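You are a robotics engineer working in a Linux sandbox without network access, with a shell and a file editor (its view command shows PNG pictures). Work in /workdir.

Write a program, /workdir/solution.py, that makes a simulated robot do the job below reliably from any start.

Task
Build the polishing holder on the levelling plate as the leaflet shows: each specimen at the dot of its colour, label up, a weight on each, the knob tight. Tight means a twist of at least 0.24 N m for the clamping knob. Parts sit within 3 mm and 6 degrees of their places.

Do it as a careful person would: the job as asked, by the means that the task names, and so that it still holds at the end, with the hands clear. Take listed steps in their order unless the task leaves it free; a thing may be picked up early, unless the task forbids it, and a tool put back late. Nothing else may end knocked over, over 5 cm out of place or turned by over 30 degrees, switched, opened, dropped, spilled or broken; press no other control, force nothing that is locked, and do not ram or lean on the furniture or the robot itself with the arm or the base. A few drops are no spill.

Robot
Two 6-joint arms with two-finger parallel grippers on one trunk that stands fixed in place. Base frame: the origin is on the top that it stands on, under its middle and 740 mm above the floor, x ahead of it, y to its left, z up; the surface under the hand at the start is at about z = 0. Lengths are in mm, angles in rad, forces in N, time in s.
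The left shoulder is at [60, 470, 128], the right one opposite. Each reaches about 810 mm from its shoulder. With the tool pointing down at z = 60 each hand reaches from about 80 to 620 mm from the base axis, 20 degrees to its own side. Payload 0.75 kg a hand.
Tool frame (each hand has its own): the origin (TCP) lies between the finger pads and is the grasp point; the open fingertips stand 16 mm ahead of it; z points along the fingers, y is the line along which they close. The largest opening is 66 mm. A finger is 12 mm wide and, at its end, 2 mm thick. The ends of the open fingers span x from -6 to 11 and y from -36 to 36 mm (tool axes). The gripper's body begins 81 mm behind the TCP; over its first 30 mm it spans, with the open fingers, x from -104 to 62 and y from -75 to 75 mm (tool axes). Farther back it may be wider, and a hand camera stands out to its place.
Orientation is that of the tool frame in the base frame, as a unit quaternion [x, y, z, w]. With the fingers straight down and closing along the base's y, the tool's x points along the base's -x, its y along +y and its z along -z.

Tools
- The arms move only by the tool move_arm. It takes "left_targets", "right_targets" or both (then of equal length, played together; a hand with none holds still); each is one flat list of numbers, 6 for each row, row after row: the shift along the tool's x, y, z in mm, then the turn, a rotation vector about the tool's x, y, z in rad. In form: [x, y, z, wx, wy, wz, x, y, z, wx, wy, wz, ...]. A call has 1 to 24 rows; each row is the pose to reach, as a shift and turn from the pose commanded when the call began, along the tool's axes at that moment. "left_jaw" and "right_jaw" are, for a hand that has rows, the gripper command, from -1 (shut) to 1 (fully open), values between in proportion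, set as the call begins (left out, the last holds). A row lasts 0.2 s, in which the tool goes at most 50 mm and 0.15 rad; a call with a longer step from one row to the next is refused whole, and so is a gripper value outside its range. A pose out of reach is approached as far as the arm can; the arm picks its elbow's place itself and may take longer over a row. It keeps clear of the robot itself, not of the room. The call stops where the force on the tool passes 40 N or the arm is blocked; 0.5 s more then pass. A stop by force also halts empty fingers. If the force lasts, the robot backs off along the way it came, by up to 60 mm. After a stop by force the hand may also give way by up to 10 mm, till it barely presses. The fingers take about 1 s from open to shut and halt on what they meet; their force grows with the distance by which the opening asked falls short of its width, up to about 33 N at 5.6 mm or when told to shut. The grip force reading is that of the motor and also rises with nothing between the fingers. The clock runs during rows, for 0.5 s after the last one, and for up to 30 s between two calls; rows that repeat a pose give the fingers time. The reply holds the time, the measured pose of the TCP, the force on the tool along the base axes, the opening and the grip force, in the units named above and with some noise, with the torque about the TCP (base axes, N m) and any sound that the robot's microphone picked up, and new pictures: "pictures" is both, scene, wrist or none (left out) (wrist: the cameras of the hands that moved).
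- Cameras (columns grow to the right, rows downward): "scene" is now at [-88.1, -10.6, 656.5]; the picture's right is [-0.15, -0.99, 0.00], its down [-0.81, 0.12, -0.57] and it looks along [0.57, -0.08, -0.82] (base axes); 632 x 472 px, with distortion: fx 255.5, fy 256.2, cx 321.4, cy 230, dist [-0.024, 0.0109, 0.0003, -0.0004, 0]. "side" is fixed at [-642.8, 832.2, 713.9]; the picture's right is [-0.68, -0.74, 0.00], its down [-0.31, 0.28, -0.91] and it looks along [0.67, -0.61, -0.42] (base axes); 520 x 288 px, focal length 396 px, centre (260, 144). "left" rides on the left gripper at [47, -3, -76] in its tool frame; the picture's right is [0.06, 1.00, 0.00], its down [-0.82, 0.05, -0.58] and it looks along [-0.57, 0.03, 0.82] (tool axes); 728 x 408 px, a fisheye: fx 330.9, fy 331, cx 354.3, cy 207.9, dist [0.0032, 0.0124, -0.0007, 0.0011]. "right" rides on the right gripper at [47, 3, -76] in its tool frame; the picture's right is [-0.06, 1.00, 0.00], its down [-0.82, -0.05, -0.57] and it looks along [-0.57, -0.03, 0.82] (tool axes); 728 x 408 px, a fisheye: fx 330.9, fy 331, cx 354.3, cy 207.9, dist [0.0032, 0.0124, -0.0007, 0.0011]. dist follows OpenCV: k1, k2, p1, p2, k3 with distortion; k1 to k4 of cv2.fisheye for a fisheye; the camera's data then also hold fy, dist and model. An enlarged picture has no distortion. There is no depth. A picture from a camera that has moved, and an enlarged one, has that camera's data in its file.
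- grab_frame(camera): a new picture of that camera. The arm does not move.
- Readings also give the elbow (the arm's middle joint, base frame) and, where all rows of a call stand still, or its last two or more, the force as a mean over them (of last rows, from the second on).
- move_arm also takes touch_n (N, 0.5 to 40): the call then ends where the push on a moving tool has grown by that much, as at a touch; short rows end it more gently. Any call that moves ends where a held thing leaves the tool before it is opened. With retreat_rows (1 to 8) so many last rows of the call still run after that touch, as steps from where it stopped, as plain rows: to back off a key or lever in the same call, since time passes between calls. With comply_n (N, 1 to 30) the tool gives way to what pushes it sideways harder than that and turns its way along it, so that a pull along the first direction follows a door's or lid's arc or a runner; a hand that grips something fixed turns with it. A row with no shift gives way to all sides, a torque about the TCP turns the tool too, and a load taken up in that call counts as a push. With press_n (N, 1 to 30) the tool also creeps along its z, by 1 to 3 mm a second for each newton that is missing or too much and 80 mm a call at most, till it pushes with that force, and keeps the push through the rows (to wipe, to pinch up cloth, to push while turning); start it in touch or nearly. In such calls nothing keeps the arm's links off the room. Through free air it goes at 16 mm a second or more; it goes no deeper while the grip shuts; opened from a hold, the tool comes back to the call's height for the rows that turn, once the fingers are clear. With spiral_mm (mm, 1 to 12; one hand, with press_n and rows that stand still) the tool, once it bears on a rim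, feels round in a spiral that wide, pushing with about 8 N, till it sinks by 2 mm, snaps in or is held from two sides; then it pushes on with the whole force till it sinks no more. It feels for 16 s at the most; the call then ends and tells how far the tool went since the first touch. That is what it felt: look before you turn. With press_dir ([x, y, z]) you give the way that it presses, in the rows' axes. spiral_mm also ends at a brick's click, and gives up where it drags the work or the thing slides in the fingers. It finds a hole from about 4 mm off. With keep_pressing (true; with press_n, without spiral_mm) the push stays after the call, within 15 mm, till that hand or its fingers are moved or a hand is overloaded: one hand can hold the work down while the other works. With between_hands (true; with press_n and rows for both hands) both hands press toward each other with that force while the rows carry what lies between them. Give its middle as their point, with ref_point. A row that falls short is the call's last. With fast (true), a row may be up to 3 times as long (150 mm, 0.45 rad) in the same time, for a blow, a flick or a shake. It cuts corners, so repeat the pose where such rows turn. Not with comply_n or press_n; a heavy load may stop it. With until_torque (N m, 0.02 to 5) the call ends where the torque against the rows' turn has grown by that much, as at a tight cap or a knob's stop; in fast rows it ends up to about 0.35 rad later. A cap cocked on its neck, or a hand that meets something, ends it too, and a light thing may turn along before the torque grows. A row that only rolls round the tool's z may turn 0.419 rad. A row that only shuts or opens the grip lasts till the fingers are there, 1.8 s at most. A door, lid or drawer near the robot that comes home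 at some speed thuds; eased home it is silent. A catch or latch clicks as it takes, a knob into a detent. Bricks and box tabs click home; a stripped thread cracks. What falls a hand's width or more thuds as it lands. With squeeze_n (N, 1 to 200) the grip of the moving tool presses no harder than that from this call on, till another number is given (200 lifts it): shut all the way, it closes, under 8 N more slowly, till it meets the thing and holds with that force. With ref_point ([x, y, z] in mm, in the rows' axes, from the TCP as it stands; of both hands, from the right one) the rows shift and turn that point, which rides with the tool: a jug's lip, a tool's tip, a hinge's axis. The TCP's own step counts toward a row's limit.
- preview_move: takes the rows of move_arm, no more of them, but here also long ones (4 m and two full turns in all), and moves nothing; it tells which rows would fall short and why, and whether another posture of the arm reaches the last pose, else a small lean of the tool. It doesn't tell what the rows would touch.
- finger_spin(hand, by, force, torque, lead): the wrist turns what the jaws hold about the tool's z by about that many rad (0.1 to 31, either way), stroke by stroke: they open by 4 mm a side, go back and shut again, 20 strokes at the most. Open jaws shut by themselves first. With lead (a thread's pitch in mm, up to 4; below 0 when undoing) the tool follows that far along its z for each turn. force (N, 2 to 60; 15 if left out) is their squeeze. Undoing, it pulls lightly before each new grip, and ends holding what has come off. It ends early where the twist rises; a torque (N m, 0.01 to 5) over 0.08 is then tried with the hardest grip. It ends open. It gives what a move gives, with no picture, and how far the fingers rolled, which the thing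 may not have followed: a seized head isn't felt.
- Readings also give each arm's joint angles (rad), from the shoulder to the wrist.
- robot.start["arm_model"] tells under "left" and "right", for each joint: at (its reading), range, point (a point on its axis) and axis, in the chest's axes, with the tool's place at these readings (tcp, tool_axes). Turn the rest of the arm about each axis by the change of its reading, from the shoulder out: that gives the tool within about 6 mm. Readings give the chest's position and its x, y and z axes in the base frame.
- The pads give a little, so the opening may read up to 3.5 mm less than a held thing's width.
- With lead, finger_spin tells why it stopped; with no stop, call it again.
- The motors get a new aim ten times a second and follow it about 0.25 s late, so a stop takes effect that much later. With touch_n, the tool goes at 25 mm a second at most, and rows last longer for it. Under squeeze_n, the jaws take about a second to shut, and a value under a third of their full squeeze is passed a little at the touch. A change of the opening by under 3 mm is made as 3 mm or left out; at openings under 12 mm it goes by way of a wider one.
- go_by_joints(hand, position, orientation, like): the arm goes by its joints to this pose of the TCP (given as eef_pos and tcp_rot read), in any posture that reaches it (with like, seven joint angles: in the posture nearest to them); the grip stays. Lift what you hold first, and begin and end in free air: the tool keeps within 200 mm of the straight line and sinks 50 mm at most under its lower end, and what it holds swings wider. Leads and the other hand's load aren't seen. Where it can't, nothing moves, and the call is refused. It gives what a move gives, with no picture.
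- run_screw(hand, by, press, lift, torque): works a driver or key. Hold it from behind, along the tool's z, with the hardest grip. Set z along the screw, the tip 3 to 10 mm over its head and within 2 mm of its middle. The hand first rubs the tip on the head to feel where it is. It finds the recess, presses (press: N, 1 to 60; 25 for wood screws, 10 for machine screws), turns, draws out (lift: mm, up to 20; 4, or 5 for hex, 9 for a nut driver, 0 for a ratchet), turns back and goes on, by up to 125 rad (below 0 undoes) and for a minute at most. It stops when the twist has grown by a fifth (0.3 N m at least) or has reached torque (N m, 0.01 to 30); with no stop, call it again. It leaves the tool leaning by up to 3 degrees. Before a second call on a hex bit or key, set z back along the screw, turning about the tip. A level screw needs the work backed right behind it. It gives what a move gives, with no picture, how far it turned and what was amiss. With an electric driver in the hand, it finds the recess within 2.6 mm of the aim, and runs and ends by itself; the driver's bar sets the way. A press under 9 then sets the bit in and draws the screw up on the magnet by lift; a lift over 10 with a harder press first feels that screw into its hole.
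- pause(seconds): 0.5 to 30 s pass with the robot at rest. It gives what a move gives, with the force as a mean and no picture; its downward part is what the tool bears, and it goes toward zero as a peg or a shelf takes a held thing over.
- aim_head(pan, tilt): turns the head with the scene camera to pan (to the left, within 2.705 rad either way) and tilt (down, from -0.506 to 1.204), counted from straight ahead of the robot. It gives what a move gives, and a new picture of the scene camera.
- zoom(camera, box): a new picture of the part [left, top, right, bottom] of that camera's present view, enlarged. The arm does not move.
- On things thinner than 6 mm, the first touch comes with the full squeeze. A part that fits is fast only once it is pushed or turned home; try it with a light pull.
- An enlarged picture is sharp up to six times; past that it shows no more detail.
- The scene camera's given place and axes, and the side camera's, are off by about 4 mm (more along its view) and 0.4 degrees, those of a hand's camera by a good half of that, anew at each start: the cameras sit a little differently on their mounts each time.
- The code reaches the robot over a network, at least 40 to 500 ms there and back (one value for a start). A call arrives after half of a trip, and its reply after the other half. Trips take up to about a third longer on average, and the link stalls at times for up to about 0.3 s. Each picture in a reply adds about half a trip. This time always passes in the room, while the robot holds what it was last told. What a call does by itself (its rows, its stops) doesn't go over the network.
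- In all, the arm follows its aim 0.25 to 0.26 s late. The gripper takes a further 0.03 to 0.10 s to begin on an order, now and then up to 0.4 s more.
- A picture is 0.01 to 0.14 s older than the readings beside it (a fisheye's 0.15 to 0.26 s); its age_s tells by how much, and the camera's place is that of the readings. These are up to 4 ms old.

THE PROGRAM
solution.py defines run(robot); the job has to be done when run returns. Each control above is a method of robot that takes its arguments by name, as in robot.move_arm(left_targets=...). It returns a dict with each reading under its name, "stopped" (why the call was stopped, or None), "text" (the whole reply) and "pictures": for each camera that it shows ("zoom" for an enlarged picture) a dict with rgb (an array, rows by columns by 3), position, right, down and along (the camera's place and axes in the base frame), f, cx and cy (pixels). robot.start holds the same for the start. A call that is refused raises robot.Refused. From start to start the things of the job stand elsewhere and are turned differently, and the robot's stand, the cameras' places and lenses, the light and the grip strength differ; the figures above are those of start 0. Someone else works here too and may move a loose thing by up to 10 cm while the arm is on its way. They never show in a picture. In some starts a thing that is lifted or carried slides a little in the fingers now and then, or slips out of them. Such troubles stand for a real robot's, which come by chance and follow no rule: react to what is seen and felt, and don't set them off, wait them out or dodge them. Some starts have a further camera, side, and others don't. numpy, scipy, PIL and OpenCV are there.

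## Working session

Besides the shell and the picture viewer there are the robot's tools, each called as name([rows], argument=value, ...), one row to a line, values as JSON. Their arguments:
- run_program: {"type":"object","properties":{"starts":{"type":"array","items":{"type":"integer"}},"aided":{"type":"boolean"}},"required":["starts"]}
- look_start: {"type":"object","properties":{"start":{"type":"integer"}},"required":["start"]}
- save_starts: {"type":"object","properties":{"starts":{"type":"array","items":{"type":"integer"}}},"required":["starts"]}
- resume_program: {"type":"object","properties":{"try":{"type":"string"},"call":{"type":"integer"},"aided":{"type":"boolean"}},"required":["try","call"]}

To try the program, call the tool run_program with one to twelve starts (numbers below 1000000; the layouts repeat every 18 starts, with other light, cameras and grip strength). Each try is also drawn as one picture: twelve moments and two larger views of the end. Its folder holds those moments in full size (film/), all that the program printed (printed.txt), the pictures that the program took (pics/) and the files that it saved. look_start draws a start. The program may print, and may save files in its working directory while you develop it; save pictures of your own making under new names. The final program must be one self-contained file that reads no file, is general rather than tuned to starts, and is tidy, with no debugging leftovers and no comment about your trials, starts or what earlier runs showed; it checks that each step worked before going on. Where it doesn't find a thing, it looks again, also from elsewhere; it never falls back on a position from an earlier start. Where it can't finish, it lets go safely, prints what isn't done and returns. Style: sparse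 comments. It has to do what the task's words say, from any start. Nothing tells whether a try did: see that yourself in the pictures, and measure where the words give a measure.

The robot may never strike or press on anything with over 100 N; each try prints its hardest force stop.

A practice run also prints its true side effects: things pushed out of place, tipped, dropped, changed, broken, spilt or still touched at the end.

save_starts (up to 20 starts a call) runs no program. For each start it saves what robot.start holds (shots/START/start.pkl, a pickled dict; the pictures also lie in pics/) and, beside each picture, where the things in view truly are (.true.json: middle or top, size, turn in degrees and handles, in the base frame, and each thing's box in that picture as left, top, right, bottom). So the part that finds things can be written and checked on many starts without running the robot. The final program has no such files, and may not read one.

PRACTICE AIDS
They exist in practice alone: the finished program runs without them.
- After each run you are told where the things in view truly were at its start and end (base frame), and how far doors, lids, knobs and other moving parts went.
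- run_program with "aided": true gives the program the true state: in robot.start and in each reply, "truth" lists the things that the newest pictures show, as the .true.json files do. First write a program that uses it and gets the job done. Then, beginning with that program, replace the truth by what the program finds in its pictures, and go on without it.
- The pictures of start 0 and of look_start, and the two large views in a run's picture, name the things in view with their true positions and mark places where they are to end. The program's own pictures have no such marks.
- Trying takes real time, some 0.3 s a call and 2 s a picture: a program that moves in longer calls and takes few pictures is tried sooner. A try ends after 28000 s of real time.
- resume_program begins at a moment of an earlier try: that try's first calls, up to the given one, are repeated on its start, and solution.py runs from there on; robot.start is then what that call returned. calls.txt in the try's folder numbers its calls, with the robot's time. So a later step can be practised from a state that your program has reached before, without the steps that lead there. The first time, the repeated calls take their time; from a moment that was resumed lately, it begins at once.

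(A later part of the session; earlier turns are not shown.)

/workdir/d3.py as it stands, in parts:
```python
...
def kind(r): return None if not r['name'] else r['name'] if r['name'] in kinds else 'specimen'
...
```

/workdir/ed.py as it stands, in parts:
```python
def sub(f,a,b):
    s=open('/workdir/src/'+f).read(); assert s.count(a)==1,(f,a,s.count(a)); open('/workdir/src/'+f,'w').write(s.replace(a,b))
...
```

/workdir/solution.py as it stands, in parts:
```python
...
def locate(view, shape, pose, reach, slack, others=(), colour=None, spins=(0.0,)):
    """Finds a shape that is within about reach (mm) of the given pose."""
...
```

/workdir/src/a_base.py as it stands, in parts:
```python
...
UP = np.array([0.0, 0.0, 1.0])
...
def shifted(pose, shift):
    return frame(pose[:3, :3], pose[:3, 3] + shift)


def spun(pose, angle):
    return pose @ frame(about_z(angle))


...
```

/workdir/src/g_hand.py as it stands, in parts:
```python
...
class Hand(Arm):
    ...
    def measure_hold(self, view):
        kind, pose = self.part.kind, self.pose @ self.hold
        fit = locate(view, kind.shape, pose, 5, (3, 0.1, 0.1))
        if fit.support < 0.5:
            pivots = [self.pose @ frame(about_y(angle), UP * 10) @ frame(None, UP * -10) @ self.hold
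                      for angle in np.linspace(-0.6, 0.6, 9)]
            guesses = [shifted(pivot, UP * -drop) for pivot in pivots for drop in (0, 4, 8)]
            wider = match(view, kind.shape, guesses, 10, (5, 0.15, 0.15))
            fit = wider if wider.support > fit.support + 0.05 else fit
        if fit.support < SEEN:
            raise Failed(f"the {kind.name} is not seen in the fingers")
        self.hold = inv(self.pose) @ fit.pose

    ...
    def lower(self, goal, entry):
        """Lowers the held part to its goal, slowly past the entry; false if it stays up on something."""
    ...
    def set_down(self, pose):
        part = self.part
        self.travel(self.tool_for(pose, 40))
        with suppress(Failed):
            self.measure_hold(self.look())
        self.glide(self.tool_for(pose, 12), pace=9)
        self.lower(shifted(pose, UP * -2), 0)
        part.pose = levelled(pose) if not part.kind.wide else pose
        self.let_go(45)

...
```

```bash
cd /workdir; export OMP_NUM_THREADS=1; cp -r src /tmp/src_043; python3 - <<'E'
from ed import *
sub('g_hand.py','''        fit = locate(view, kind.shape, pose, 5, (3, 0.1, 0.1))
''','''        spins = (0.0, -0.1, 0.1, -0.2, 0.2) if kind.wide else (0.0,)
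        fit = locate(view, kind.shape, pose, 5, (3, 0.1, 0.1), spins=spins)
''')
sub('g_hand.py','''            guesses = [shifted(pivot, UP * -drop) for pivot in pivots for drop in (0, 4, 8)]
''','''            guesses = [shifted(spun(pivot, spin), UP * -drop)
                       for pivot, drop, spin in product(pivots, (0, 4, 8), spins)]
''')
sub('g_hand.py','''        self.lower(shifted(pose, UP * -2), 0)
''','''        self.lower(shifted(pose, UP * -2), 12)
''')
E
python3 build.py final; python3 -c "import solution"; grep -c trace solution.py; awk 'length>110' solution.py; python3 k19.py; wc solution.py; cat src/a_base.py src/b_shape.py; cat src/e_bench.py
```

```text
0
unused arg outline eye
unused arg outline eye
['# Sizes in mm. A loose part has its origin in its middle; the plate has it on its top face.', '# Ranges of hue, saturation and value, once the mat has been brought to MAT_COLOUR.', '# For the knob: half a stroke (rad), twists over the idle one (N m), and squeezes (N).', '        # A nearly straight elbow has to fold slowly, or its effort reads as a force on the tool.']
['print("Not done: " + ", ".join(left) if left else "The holder is built.")', 'print(f"Trouble: {trouble}")']
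[]
triple blanks 0 trailing ws 0
 1937 10861 91614 solution.py
"""Builds the polishing holder: disc, specimens, ring, guide disc, knob, weights.

Things are found by fitting their outlines to enlarged pictures. Each part is measured in the
fingers, lined up over its seat by camera, lowered, and checked once it has been let go.
"""
from contextlib import suppress
from copy import deepcopy
from functools import lru_cache
from itertools import product

import cv2
import numpy as np
from numpy.linalg import inv, norm
from scipy.optimize import linear_sum_assignment
from scipy.spatial.transform import Rotation

UP = np.array([0.0, 0.0, 1.0])
SIXTHS = np.radians(np.arange(0, 360, 60))
ONE_SIXTH = np.radians(np.arange(0, 60, 5))


class Failed(Exception):
    """A step did not work out."""


TROUBLES = Failed, ValueError, cv2.error


# ---------------------------------------------------------------- geometry

def unit(v):
    return np.asarray(v, float) / max(norm(v), 1e-9)


def turn(vector):
    return cv2.Rodrigues(np.asarray(vector, float))[0]


def turn_vector(rotation):
    return Rotation.from_matrix(rotation).as_rotvec()


def about_y(angle):
    c, s = np.cos(angle), np.sin(angle)
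    return np.array([[c, 0, s], [0, 1, 0], [-s, 0, c]])


def about_z(angle):
    c, s = np.cos(angle), np.sin(angle)
    return np.array([[c, -s, 0], [s, c, 0], [0, 0, 1]])


def frame(rotation=None, origin=(0, 0, 0)):
    pose = np.eye(4)
    if rotation is not None:
        pose[:3, :3] = rotation
    pose[:3, 3] = origin
    return pose


def shifted(pose, shift):
    return frame(pose[:3, :3], pose[:3, 3] + shift)


def spun(pose, angle):
    return pose @ frame(about_z(angle))


def difference(pose, origin):
    return np.r_[pose[:3, 3] - origin[:3, 3], turn_vector(pose[:3, :3] @ origin[:3, :3].T)]


def advanced(pose, step):
    return frame(turn(step[3:]) @ pose[:3, :3], pose[:3, 3] + step[:3])


def apply(pose, points):
    return np.asarray(points, float) @ pose[:3, :3].T + pose[:3, 3]


def local_to(pose, points):
    return (points - pose[:3, 3]) @ pose[:3, :3]


def angle_between(a, b):
    return np.arctan2(norm(np.cross(a, b)), np.dot(a, b))


def heading(pose):
    return np.arctan2(pose[1, 0], pose[0, 0])


def tilt(pose):
    return angle_between(pose[:3, 2], UP)


def wrap(angle, period=2 * np.pi):
    return (angle + period / 2) % period - period / 2


def around(radius, angles, z=0.0):
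    return np.stack([radius * np.cos(angles), radius * np.sin(angles), z + 0 * angles], -1)


# ---------------------------------------------------------------- shapes

def segment(start, end, fractions):
    """Points along a straight edge, with their tangents."""
    start, end = np.asarray(start, float), np.asarray(end, float)
    return start + np.outer(fractions, end - start), np.tile(unit(end - start), (len(fractions), 1))


def joined(pieces):
    return tuple(np.vstack(column) for column in zip(*pieces))


class Shape:
    """Upright cylinders (x, y, radius, bottom, top) and visible circles (x, y, radius, z)."""

    def __init__(self, solids, circles=(), flanks=()):
        self.solids = np.array(solids, float)
        self.circles, self.flanks = circles, flanks
        self.radius = (np.hypot(*self.solids[:, :2].T) + self.solids[:, 2]).max()
        self.size = np.hypot(self.radius, abs(self.solids[:, 3:]).max())
        self.bulk, self.level = UP * self.solids[0, 3:].mean(), self.solids[0, 4]
        self.skin, self.flesh = (
            np.vstack([around(radius - inset, np.arange(16) * np.pi / 8, z) + [x, y, 0]
                       for x, y, radius, bottom, top in solids for z in (bottom + inset, top - inset)])
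            for inset in (0, 2.5))

    def hides(self, points, eye, grow=0.0):
        hidden = np.zeros(len(points), bool)
        way = eye - points
        a = np.maximum((way[:, :2] ** 2).sum(1), 1e-9)
        rise = np.where(abs(way[:, 2]) < 1e-6, 1e-6, way[:, 2])
        for x, y, radius, bottom, top in self.solids:
            off = points[:, :2] - [x, y]
            b = (off * way[:, :2]).sum(1)
            room = b * b - a * ((off ** 2).sum(1) - (radius + grow) ** 2)
            root = np.sqrt(np.maximum(room, 0))
            t0, t1 = (bottom - grow - points[:, 2]) / rise, (top + grow - points[:, 2]) / rise
            enter = np.maximum(np.maximum((-b - root) / a, np.minimum(t0, t1)), 0)
            leave = np.minimum(np.minimum((-b + root) / a, np.maximum(t0, t1)), 1)
            hidden |= (room > 0) & (leave > enter)
        return hidden

    def outline(self, eye):
        """Points and tangents of the edges that are seen from eye."""
        pieces = []
        for x, y, radius, z in self.circles:
            angles = np.linspace(0, 2 * np.pi, int(12 * radius ** 0.5), endpoint=False)
            pieces.append((around(radius, angles, z) + [x, y, 0], around(1, angles + np.pi / 2)))
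        distance = np.hypot(eye[0], eye[1])
        for radius, bottom, top in self.flanks:
            for side in (-1, 1) if distance > 1.2 * radius else ():
                angle = np.arctan2(eye[1], eye[0]) + side * np.arccos(radius / distance)
                slope = np.sin(angle_between(eye, UP))
                count = int((top - bottom) * slope / 2) + 1
                pieces.append(segment(around(radius, angle, bottom), around(radius, angle, top),
                                      (np.arange(count) + 1) / (count + 1)))
        points, tangents = joined(pieces)
        seen = ~self.hides(points, eye, -0.3)
        return points[seen], tangents[seen]

    def distance(self, points):
        """From each point to the nearest solid; negative inside."""
        s = self.solids[:, None, :]
        across = np.hypot(points[:, 0] - s[..., 0], points[:, 1] - s[..., 1]) - s[..., 2]
        along = np.maximum(s[..., 3] - points[:, 2], points[:, 2] - s[..., 4])
        outside = np.hypot(np.maximum(across, 0), np.maximum(along, 0))
        return (outside + np.minimum(np.maximum(across, along), 0)).min(0)


class Block:
    def __init__(self, *sides):
        self.half = np.array(sides) / 2
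        self.radius, self.size, self.level = self.half[:2].min(), norm(self.half), self.half[2]
        self.skin = self.half * [(x, y, z) for z in (1, -1)
                                 for x, y in ((1, 1), (1, -1), (-1, -1), (-1, 1))]
        self.flesh = self.half * [(x, y, 1) for x in (-0.7, 0.7) for y in np.linspace(-0.95, 0.95, 20)]

    def hides(self, points, eye, grow=0.0):
        way = np.where(abs(eye - points) < 1e-6, 1e-6, eye - points)
        t0, t1 = (-self.half - grow - points) / way, (self.half + grow - points) / way
        return np.minimum(t0, t1).max(1).clip(min=0) < np.maximum(t0, t1).min(1).clip(max=1)

    def outline(self, eye):
        corners = self.skin[:4]
        return joined(segment(a, b, np.linspace(0.1, 0.9, int(8 + norm(a - b) / 8)))
                      for a, b in zip(corners, np.roll(corners, 1, 0)))

    def distance(self, points):
        beyond = abs(points) - self.half
        return norm(np.maximum(beyond, 0), axis=1) + np.minimum(beyond.max(1), 0)


def unhidden(points, eye, others, grow):
    seen = np.ones(len(points), bool)
    for shape, pose in others:
        seen &= ~shape.hides(local_to(pose, points), local_to(pose, eye), grow)
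    return seen


class Group:
    """Posed shapes that move as one, in the frame of the first."""

    def __init__(self, members):
        self.radius = members[0][0].radius
        self.members = [(shape, inv(members[0][1]) @ pose) for shape, pose in members]

    def outline(self, eye):
        pieces = []
        for k, (shape, pose) in enumerate(self.members):
            points, tangents = shape.outline(local_to(pose, eye))
            points, tangents = apply(pose, points), tangents @ pose[:3, :3].T
            seen = unhidden(points, eye, self.members[:k] + self.members[k + 1:], 0.5)
            pieces.append((points[seen], tangents[seen]))
        return joined(pieces)


class Gripper:
    """The gripper at one opening, in the tool frame: balls that wrap it, and its fingers' edges."""

    SECTIONS = [(16, -1.5, 8, 0, 2.5), (8, -4, 10, 0.5, 6), (0, -6.5, 11.5, 1, 9.5),
                (-10, -10, 13.5, 2, 14), (-20, -14, 15.5, 3, 18), (-30, -19, 18, 3.5, 23),
                (-40, -23, 22, 4.5, 26.5), (-52, -28, 31, 5.5, 29), (-65, -21, 21, 6, 29)]
    BODY = ([(x, y, -90, 20) for x in (-10, 10) for y in range(-64, 65, 16)]
            + [(x, y, z, 20) for x, z in ((-35, -100), (-55, -128), (-80, -112), (-100, -112),
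                                          (-105, -128), (20, -120)) for y in (-14, 14)]
            + [(48, 0, -82, 19)] + [(0, 0, z, 55) for z in (-170, -205)])
    radius = 40.0

    def __init__(self, width):
        self.sides = [(np.array([0, side * width / 2, 0]), np.array([1, side, 1])) for side in (-1, 1)]
        finger = np.array([(x, y, z) for z, x0, x1, y0, y1 in self.SECTIONS
                           for x in (x0, (x0 + x1) / 2, x1) for y in (y0, y1)])
        self.fingers = [base + finger * mirror for base, mirror in self.sides]
        self.points = np.vstack(self.fingers + [np.array(self.BODY)[:, :3]])
        self.margins = np.r_[np.tile((16 - finger[:, 2]) / 30, 2), np.array(self.BODY)[:, 3]]

    def outline(self, eye):
        edges = [((8.15, 3.05, 14.8), (15.2, 17.8, -20), np.linspace(0.04, 0.8, 24)),
                 ((-1.3, -0.1, 14.9), (-19.4, 4.5, -40), np.linspace(0.04, 0.6, 24)),
                 ((8.15, -0.1, 14.8), (-1.3, -0.1, 14.9), np.linspace(0.25, 0.75, 8))]
        return joined(segment(base + mirror * a, base + mirror * b, fractions)
                      for base, mirror in self.sides for a, b, fractions in edges)


gripper_at = lru_cache(maxsize=32)(Gripper)


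def centred(*circles):
    return [(0, 0, radius, z) for radius, z in circles]


def sixfold(at, radius, z):
    return [(x, y, radius, z) for x, y, _ in around(at, SIXTHS)]


def turned(solids, circles):
    """A shape from stacked cylinders (radius, bottom, top)."""
    return Shape([(0, 0) + solid for solid in solids], circles, solids)


# Sizes in mm. A loose part has its origin in its middle; the plate has it on its top face.
PITCH_RADIUS, DOT_RADIUS, PLATE_HEIGHT, MAT_HEIGHT = 56.0, 86.0, 20.0, 8.0
PLATE = Shape([(0, 0, 93, -12, 0), (0, 0, 10.4, 0, 57), (0, 0, 4, 57, 70)],
              centred((93, 0)) + sixfold(DOT_RADIUS, 6, 0))
DISC = Shape([(0, 0, 78, -12, -2), (0, 0, 16, -2, 12)],
             centred((78, -2), (16, 12)) + sixfold(PITCH_RADIUS, 17.5, -2))
GUIDE = Shape([(0, 0, 68, -11, -3.75), (0, 0, 16, -3.75, 11)],
              centred((68, -3), (16, 11)) + sixfold(PITCH_RADIUS, 6.4, -3) + sixfold(PITCH_RADIUS, 5.4, -4))
SPECIMEN = turned([(16, -12, 12)], centred((16, 11.6), (16, -11.6)))
RING = turned([(17, -6, 6)], centred((17, 5.4), (17, -5.4), (10.9, 6), (10.9, -6)))
KNOB = turned([(17, -3, 9), (14, -9, -3)], centred((16.8, 8.6), (16.8, -3), (6.4, 9), (4.1, 9), (14, -9)))
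WEIGHT = turned([(12, -1, 23), (5, -23, -1)], centred((12, 21.5), (10.5, 23), (12, -1), (5, -22.5)))
RACK = Block(26, 184, 22)


# ---------------------------------------------------------------- the bench

def stances(*leans):
    """Orientations for pairs of a lean (degrees) and a number of headings."""
    return [about_z(2 * np.pi * k / count) @ about_y(np.radians(lean))
            for lean, count in leans for k in range(count)]


class Kind:
    """What the parts of one sort have in common.

    width is where the fingers take it; pinch is how far up its axis, from its top side and from
    its under side; seat is the height of its middle over the plate when built in; entry is how
    far over the seat it meets what guides it; hover is how far over it it can move sideways.
    """

    def __init__(self, name, shape, colour, width, pinch, seat, entry, hover, mass=0.0):
        self.name, self.shape, self.colour, self.width, self.pinch = name, shape, colour, width, pinch
        self.seat, self.entry, self.hover, self.mass = seat, entry, hover, mass
        self.wide = shape.radius > 50
        self.spins = SIXTHS if self.wide else np.radians(np.arange(0, 360, 15))


SPECIMEN_DISC = Kind("specimen disc", DISC, "white", 32, (7, 7), 12, 57, 85, mass=0.4)
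SPACER_RING = Kind("spacer ring", RING, "orange", 34, (3, -3), 30, 33, 60)
GUIDE_DISC = Kind("guide disc", GUIDE, "tan", 32, (6, 6), 47, 21, 50, mass=0.17)
CLAMPING_KNOB = Kind("clamping knob", KNOB, "black", 34, (1, 1), 74.5, 5.3, 25)
LOAD_WEIGHT = Kind("load weight", WEIGHT, "yellow", 24, (12, 6), 47, 20, 62, mass=0.1)
SPECIMENS = [Kind(colour + " specimen", SPECIMEN, colour, 32, (7.5, -5), 12, 10, 40)
             for colour in ("green", "black", "yellow", "red", "blue", "white")]
DOT_COLOURS = {"green": (60, 165, 95), "black": (45, 48, 52), "yellow": (215, 195, 50),
               "red": (185, 60, 58), "blue": (55, 90, 200), "white": (220, 225, 225)}
SEEN = 0.28
KNOB_HOME = 67.0


class Part:
    def __init__(self, kind):
        self.kind = kind
        self.pose = None
        self.seat = None
        self.tried = []


def levelled(pose):
    """The same round thing, with its y axis level."""
    x, y, _ = pose[:3, 2]
    return frame(about_z(np.arctan2(y, x)) @ about_y(tilt(pose)), pose[:3, 3])


def gaps(points, obstacles):
    """From each point to the nearest of some posed shapes, as far as that is near."""
    least = np.full(len(points), 200.0)
    for shape, pose in obstacles:
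        local = local_to(pose, points)
        if (local ** 2).sum(1).min() < (shape.size + 75) ** 2:
            least = np.minimum(least, shape.distance(local))
    return least


def count_near(pose, poses):
    return sum(norm((pose - other)[:3, 3]) < 25 for other in poses)


class Bench:
    """Where things are. A built-in part has a seat, its pose on the plate."""

    TABLE = Block(820, 1280, 100), frame(None, (325, 0, -50))
    ROBOT = [(Shape([(0, 0, 56, 0, 48), (0, 0, 44, 0, 110)]), frame()),
             (Shape([(0, 0, 32, 0, 600)]), frame(about_y(-0.33), (0, 0, 90)))]
    ROBOT += [(Shape([(0, 0, 116, 0, 20), (0, 0, 96, 0, 170), (-110, 0, 85, 0, 90)]), frame(None, (60, y, 0)))
              for y in (470, -470)]

    def __init__(self):
        kinds = [SPECIMEN_DISC, *SPECIMENS, SPACER_RING, GUIDE_DISC, CLAMPING_KNOB] + [LOAD_WEIGHT] * 6
        self.parts = [Part(kind) for kind in kinds]
        self.plate = self.mat = None
        self.racks, self.leaflet, self.dots = [], [], {}
        self.failures, self.mirages = [], []
        self.guide, self.knob = self.parts[8:10]
        self.tight = False

    def loose(self):
        return [part for part in self.parts if part.seat is None]

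    def exposed(self):
        """The small parts that are built in, and neither covered nor caught by the thread."""
        parts = self.parts[1:8] if self.guide.seat is None else self.parts[9:]
        return [part for part in parts if part.seat is not None
                and (part is not self.knob or part.seat[2, 3] > CLAMPING_KNOB.seat - 2)]

    def place_of(self, part):
        return part.pose if part.seat is None else self.plate @ part.seat

    def things(self, *but):
        """The plate and the parts, as posed shapes."""
        return [(PLATE, self.plate)] + [(part.kind.shape, self.place_of(part)) for part in self.parts
                                        if part not in but and self.place_of(part) is not None]

    def fixed(self):
        """The racks, and the holder as far as it is built."""
        return self.racks + self.things(*self.loose())

    def vacant(self, pose, *but):
        return all(norm((pose - other)[:3, 3]) > 17 for _, other in self.things(*but))

    def on_holder(self, part):
        return norm((part.pose - self.plate)[:2, 3]) < PLATE.radius + part.kind.shape.radius

    def on_post(self, pose):
        return norm((pose - self.plate)[:2, 3]) < 16

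    def obstacles(self, *but):
        return [self.TABLE, self.mat] + self.ROBOT + self.racks + self.leaflet + self.things(*but)

    def top(self):
        """The highest built-in disc, else the plate."""
        discs = [(part.kind.shape, self.place_of(part)) for part in self.parts
                 if part.kind.wide and part.seat is not None]
        return discs[-1] if discs else (PLATE, self.plate)

    def landmarks(self):
        """The top disc with what stands firm on it, and what else on the holder may hide them."""
        top, firm = self.top(), (WEIGHT, KNOB) if self.tight else ()
        built = self.things(*self.loose())
        return ([top] + [thing for thing in built if thing[0] in firm],
                [thing for thing in built if thing[0] not in (top[0], *firm)])

    def seats(self, kind):
        """The free places for a kind; the holes of the top disc say exactly where."""
        if kind in SPECIMENS:
            angles = [self.dots[kind.colour]]
        elif kind is LOAD_WEIGHT:
            angles = SIXTHS
        else:
            return [shifted(self.plate, UP * kind.seat)]
        holes = apply(self.top()[1], around(PITCH_RADIUS, np.array(angles)))
        holes[:, 2] = self.plate[2, 3] + kind.seat
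        taken = [self.place_of(part)[:3, 3] for part in self.parts if part.seat is not None]
        return [frame(self.plate[:3, :3], hole) for hole in holes
                if norm(taken - hole, axis=1).min() > 10]

    def gap_under(self, shape, pose):
        """How far the shape could sink onto the table, the mat or the holder."""
        points = apply(pose, shape.skin)
        ground = np.zeros(len(points))
        for base, place in (self.mat, (PLATE, self.plate), self.top()):
            top = place[2, 3] + base.level
            under = np.c_[points[:, :2], np.full(len(points), top - 3)]
            ground[base.distance(local_to(place, under)) < 0] = top
        return (points[:, 2] - ground).min()

    def rested(self, view, shape, pose):
        """Moves the pose along the line of sight till the shape rests on something."""
        way = pose[:3, 3] - view.eye
        for _ in range(2):
            pose = shifted(pose, -way / min(way[2], -0.2 * norm(way)) * self.gap_under(shape, pose))
        return pose

    def read_dots(self, view):
        colours = np.array([view.typical(apply(self.plate, around(3, SIXTHS) + dot)) * view.gain
                            for dot in around(DOT_RADIUS, SIXTHS)])
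        wanted = np.array(list(DOT_COLOURS.values()))
        misfit = norm(np.log(wanted[:, None]) - np.log(colours), axis=2)
        self.dots = dict(zip(DOT_COLOURS, SIXTHS[linear_sum_assignment(misfit)[1]]))

    def find_fixtures(self, view):
        """The mat and the leaflet behind it."""
        stroke = 4 * view.scale(self.plate[:3, 3])
        edge = np.vstack([patch[:, 0] for patch in view.patches("mat", stroke)
                          if cv2.contourArea(patch) > 80 * stroke ** 2])
        edge = view.on_level(edge, MAT_HEIGHT)[:, :2].astype(np.float32)
        middle, sides, degrees = cv2.minAreaRect(edge[norm(edge - self.plate[:2, 3], axis=1) < 480])
        self.mat = Block(*sides, 2 * MAT_HEIGHT), frame(about_z(np.radians(degrees)), (*middle, 0))
        self.racks, self.leaflet = [], []
        for patch in view.patches("white", 1)[:3]:
            foot = view.on_level(patch[:, 0], 0)
            front = foot[foot[:, 0] < foot[:, 0].min() + 25]
            if np.ptp(front[:, 1]) > 200 and front[:, 0].min() > self.plate[0, 3]:
                pose = frame(about_y(0.47), (np.median(front[:, 0]) - 3, front[:, 1].mean(), 0))
                board = Block(30, np.ptp(front[:, 1]) + 16, 700), pose @ frame(None, (15, 0, 0))
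                self.leaflet.append(board)

    def find_racks(self, view, close_up):
        """Finds the racks on the mat; close_up gives an enlarged view of some points."""
        mat, place = self.mat
        beside = np.ones_like(view.free)
        view.blank(beside, apply(place, mat.skin))
        view.mask("grey")[beside > 0] = 0
        view.blank(view.mask("grey"), apply(self.plate, PLATE.skin))
        guesses = [spun(shifted(place, UP * MAT_HEIGHT), spin) for spin in (0, np.pi / 2)]
        for _ in range(4):
            fit = match(view, RACK, guesses, mat.half.max(), (3, 0.01, 0.1), colour="grey")
            pose = self.rested(view, RACK, fit.pose)
            near = close_up(apply(pose, RACK.skin * (4, 1.4, 1)))
            for shape, known in self.racks:
                near.blank(near.mask("grey"), apply(known, shape.skin))
            fit = locate(near, RACK, pose, 40, (2, 0.01, 0.1), colour="grey")
            if fit.support > 0.2:
                self.racks.append((RACK, self.rested(near, RACK, fit.pose)))
            view.blank(view.mask("grey"), apply(fit.pose, RACK.skin))

    def detect(self, view, only=None):
        """The loose parts that the view shows, as (kind, fit); only limits them to one colour."""
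        kinds = list(dict.fromkeys(part.kind for part in self.loose()))
        built = [(part.kind.shape, self.place_of(part)) for part in self.parts
                 if part.seat is not None and not part.kind.wide]
        stroke = 2.5 * view.f / view.eye[2]
        found = []
        for colour in [only] if only else dict.fromkeys(kind.colour for kind in kinds):
            patches = cv2.drawContours(np.zeros_like(view.free), view.patches(colour, stroke), -1, 1, -1)
            for shape, pose in built + self.racks * (colour == "black"):
                view.blank(patches, apply(pose, shape.skin))
            for _ in range(14):
                _, depth, _, pixel = cv2.minMaxLoc(cv2.distanceTransform(patches, cv2.DIST_L2, 5))
                if depth < 2 * stroke:
                    break
                spot = self.spot_at(view, pixel)
                radius = depth / view.scale(spot)
                fits = [(kind, self.identify(view, kind, spot)) for kind in kinds
                        if kind.colour == colour and 0.35 < radius / kind.shape.radius < 2.1
                        and self.open_table(view, spot)]
                for kind, fit in fits if colour == "black" else ():
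                    insert = apply(fit.pose, around(5.2, np.arange(20) * np.pi / 10, kind.shape.level))
                    if (view.fill(insert, "yellow") > 0.2) != (kind is CLAMPING_KNOB):
                        fit.support *= 0.7
                kind, fit = max(fits, key=lambda pair: pair[1].support, default=(None, Fit(None)))
                if fit.support > SEEN and view.share(apply(fit.pose, kind.shape.skin)) > 0.7:
                    view.blank(patches, apply(fit.pose, kind.shape.skin))
                    may_be_aloft = kind.wide or self.on_post(fit.pose)
                    if abs(self.gap_under(kind.shape, fit.pose)) < 9 or not may_be_aloft:
                        fit.pose = self.rested(view, kind.shape, fit.pose)
                    found.append((kind, fit))
                if fits:
                    cv2.circle(patches, pixel, int(depth) + 2, 0, -1)
                else:
                    cv2.floodFill(patches, None, pixel, 0)
        return found

    def spot_at(self, view, pixel):
        """Where a part is that shows at the pixel: on the holder, else on the table."""
        shape, pose = self.top()
        level = pose[2, 3] + shape.level
        over = norm((view.on_level(pixel, level + 4) - pose[:3, 3])[:2]) < shape.radius
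        return view.on_level(pixel, level + 12 if over else 20)

    def open_table(self, view, spot):
        """Whether the spot is on the table, and not behind the robot or the leaflet."""
        table, pose = self.TABLE
        return ((spot - view.eye) @ view.pose[:3, 2] > 0
                and (abs(local_to(pose, spot)) < table.half)[:2].all()
                and unhidden(spot[None], view.eye, self.ROBOT + self.leaflet, -8)[0])

    def perches(self, kind, spot):
        """Poses in which the ring or the knob may hang on the post, if the spot is near that."""
        if kind not in (SPACER_RING, CLAMPING_KNOB) or norm((spot - self.plate[:3, 3])[:2]) > 50:
            return []
        return [self.plate @ frame(rotation, UP * (kind.seat + rise))
                for rise in np.arange(1, kind.entry, 14) for rotation in stances((0, 1), (20, 8), (42, 12))]

    def identify(self, view, kind, spot):
        """The best fit of a kind at the spot. It takes good evidence to call a part propped up."""
        shape = kind.shape
        others = [(other, pose) for other, pose in self.fixed()
                  if norm(pose[:3, 3] - spot) < other.size + 130]

        def attempt(rotations, sway, guesses=()):
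            resting = [self.rested(view, shape, frame(r, spot - r @ shape.bulk)) for r in rotations]
            return match(view, shape, [*resting, *guesses], 0.4 * shape.radius + 10, (8, sway, 0.3),
                         others, kind.colour)

        if kind.wide:
            fit = attempt([about_z(spin) for spin in ONE_SIXTH], 0.25)
            if fit.support < 0.55:
                rough = attempt(stances((0, 1), (12, 6), (24, 10), (36, 12)), 0.25).pose
                propped = locate(view, shape, rough, 30, (25, 0.15, 0.3), others, kind.colour, ONE_SIXTH)
                fit = propped if propped.support > fit.support + 0.06 else fit
            return fit
        holes = apply(self.plate, around(PITCH_RADIUS, SIXTHS, kind.seat))
        sunk = [frame(None, hole) for hole in holes if norm((hole - spot)[:2]) < 30]
        fit = attempt(stances((0, 1), (90, 14), (180, 1)), 0.05, sunk)
        if fit.support < 0.7:
            again = locate(view, shape, fit.pose, 10, (8, 0.05, 0.3), others, kind.colour)
            if again.support > fit.support and abs(self.gap_under(shape, again.pose)) < 7:
                fit = again
            propped = attempt(stances((25, 8), (60, 10), (120, 10), (155, 8)), 0.25, self.perches(kind, spot))
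            fit = propped if propped.support > fit.support + 0.06 else fit
        if kind.colour not in ("black", "white"):
            fit.support *= min(1.0, 1.2 - view.spill(apply(fit.pose, shape.skin), kind.colour))
        fit.pose = levelled(self.righted(view, kind, fit.pose))
        return fit

    def righted(self, view, kind, pose):
        """Tells a part's top from its bottom where its outline does not."""
        over = pose @ frame(about_y(np.pi))
        if kind in SPECIMENS:
            near, far = (pose, over) if local_to(pose, view.eye)[2] > 0 else (over, pose)
            return near if view.labelled(near) else far
        return over if kind is SPACER_RING and pose[2, 2] < 0 else pose

    def credit(self, fit):
        """A sighting counts less far from the mat, and where a close look has shown nothing."""
        off_mat = gaps(fit.pose[None, :3, 3], [self.mat])[0]
        return fit.support - 0.001 * off_mat - 0.15 * count_near(fit.pose, self.mirages)

    def take_stock(self, sightings):
        """Gives each loose part the best free sighting of its kind, or else of its colour."""
        for part in self.loose():
            part.pose = None
        sightings = sorted((pair for pair in sightings if self.credit(pair[1]) > 0.18),
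                           key=lambda pair: -self.credit(pair[1]))
        for key in (lambda kind: kind, lambda kind: kind.colour):
            for kind, fit in sightings:
                waiting = [part for part in self.loose() if part.pose is None
                           and key(part.kind) == key(kind) and part.kind.wide == kind.wide]
                if waiting and self.vacant(fit.pose):
                    waiting[0].pose = fit.pose

    def sits(self, view, part, goal):
        """The part's pose, if the view shows it sitting at the goal."""
        kind = part.kind
        fit = locate(view, kind.shape, goal, 10, (6, 0.08, 0.1), self.things(part), kind.colour)
        toward, off = unit(view.eye - goal[:3, 3]), (fit.pose - goal)[:3, 3]
        trace("check", kind.name, np.r_[off, norm(np.cross(off, toward)), off @ toward, np.degrees(tilt(fit.pose))], fit.support)
        play = 1.7 if kind is LOAD_WEIGHT else 1.0
        there = fit.support > SEEN and norm(np.cross(off, toward)) < 2.8 * play and -8 < off @ toward < 5
        upright = tilt(fit.pose) < 0.1 * play and (kind not in SPECIMENS or view.labelled(fit.pose))
        return fit.pose if there and upright else None

    def seat(self, part, goal, seen):
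        """Notes the part as built in; a disc has some play on the post."""
        askew = wrap(heading(seen) - heading(self.plate), np.pi / 3) * part.kind.wide
        part.seat = frame(about_z(askew), local_to(self.plate, goal[:3, 3]))
```

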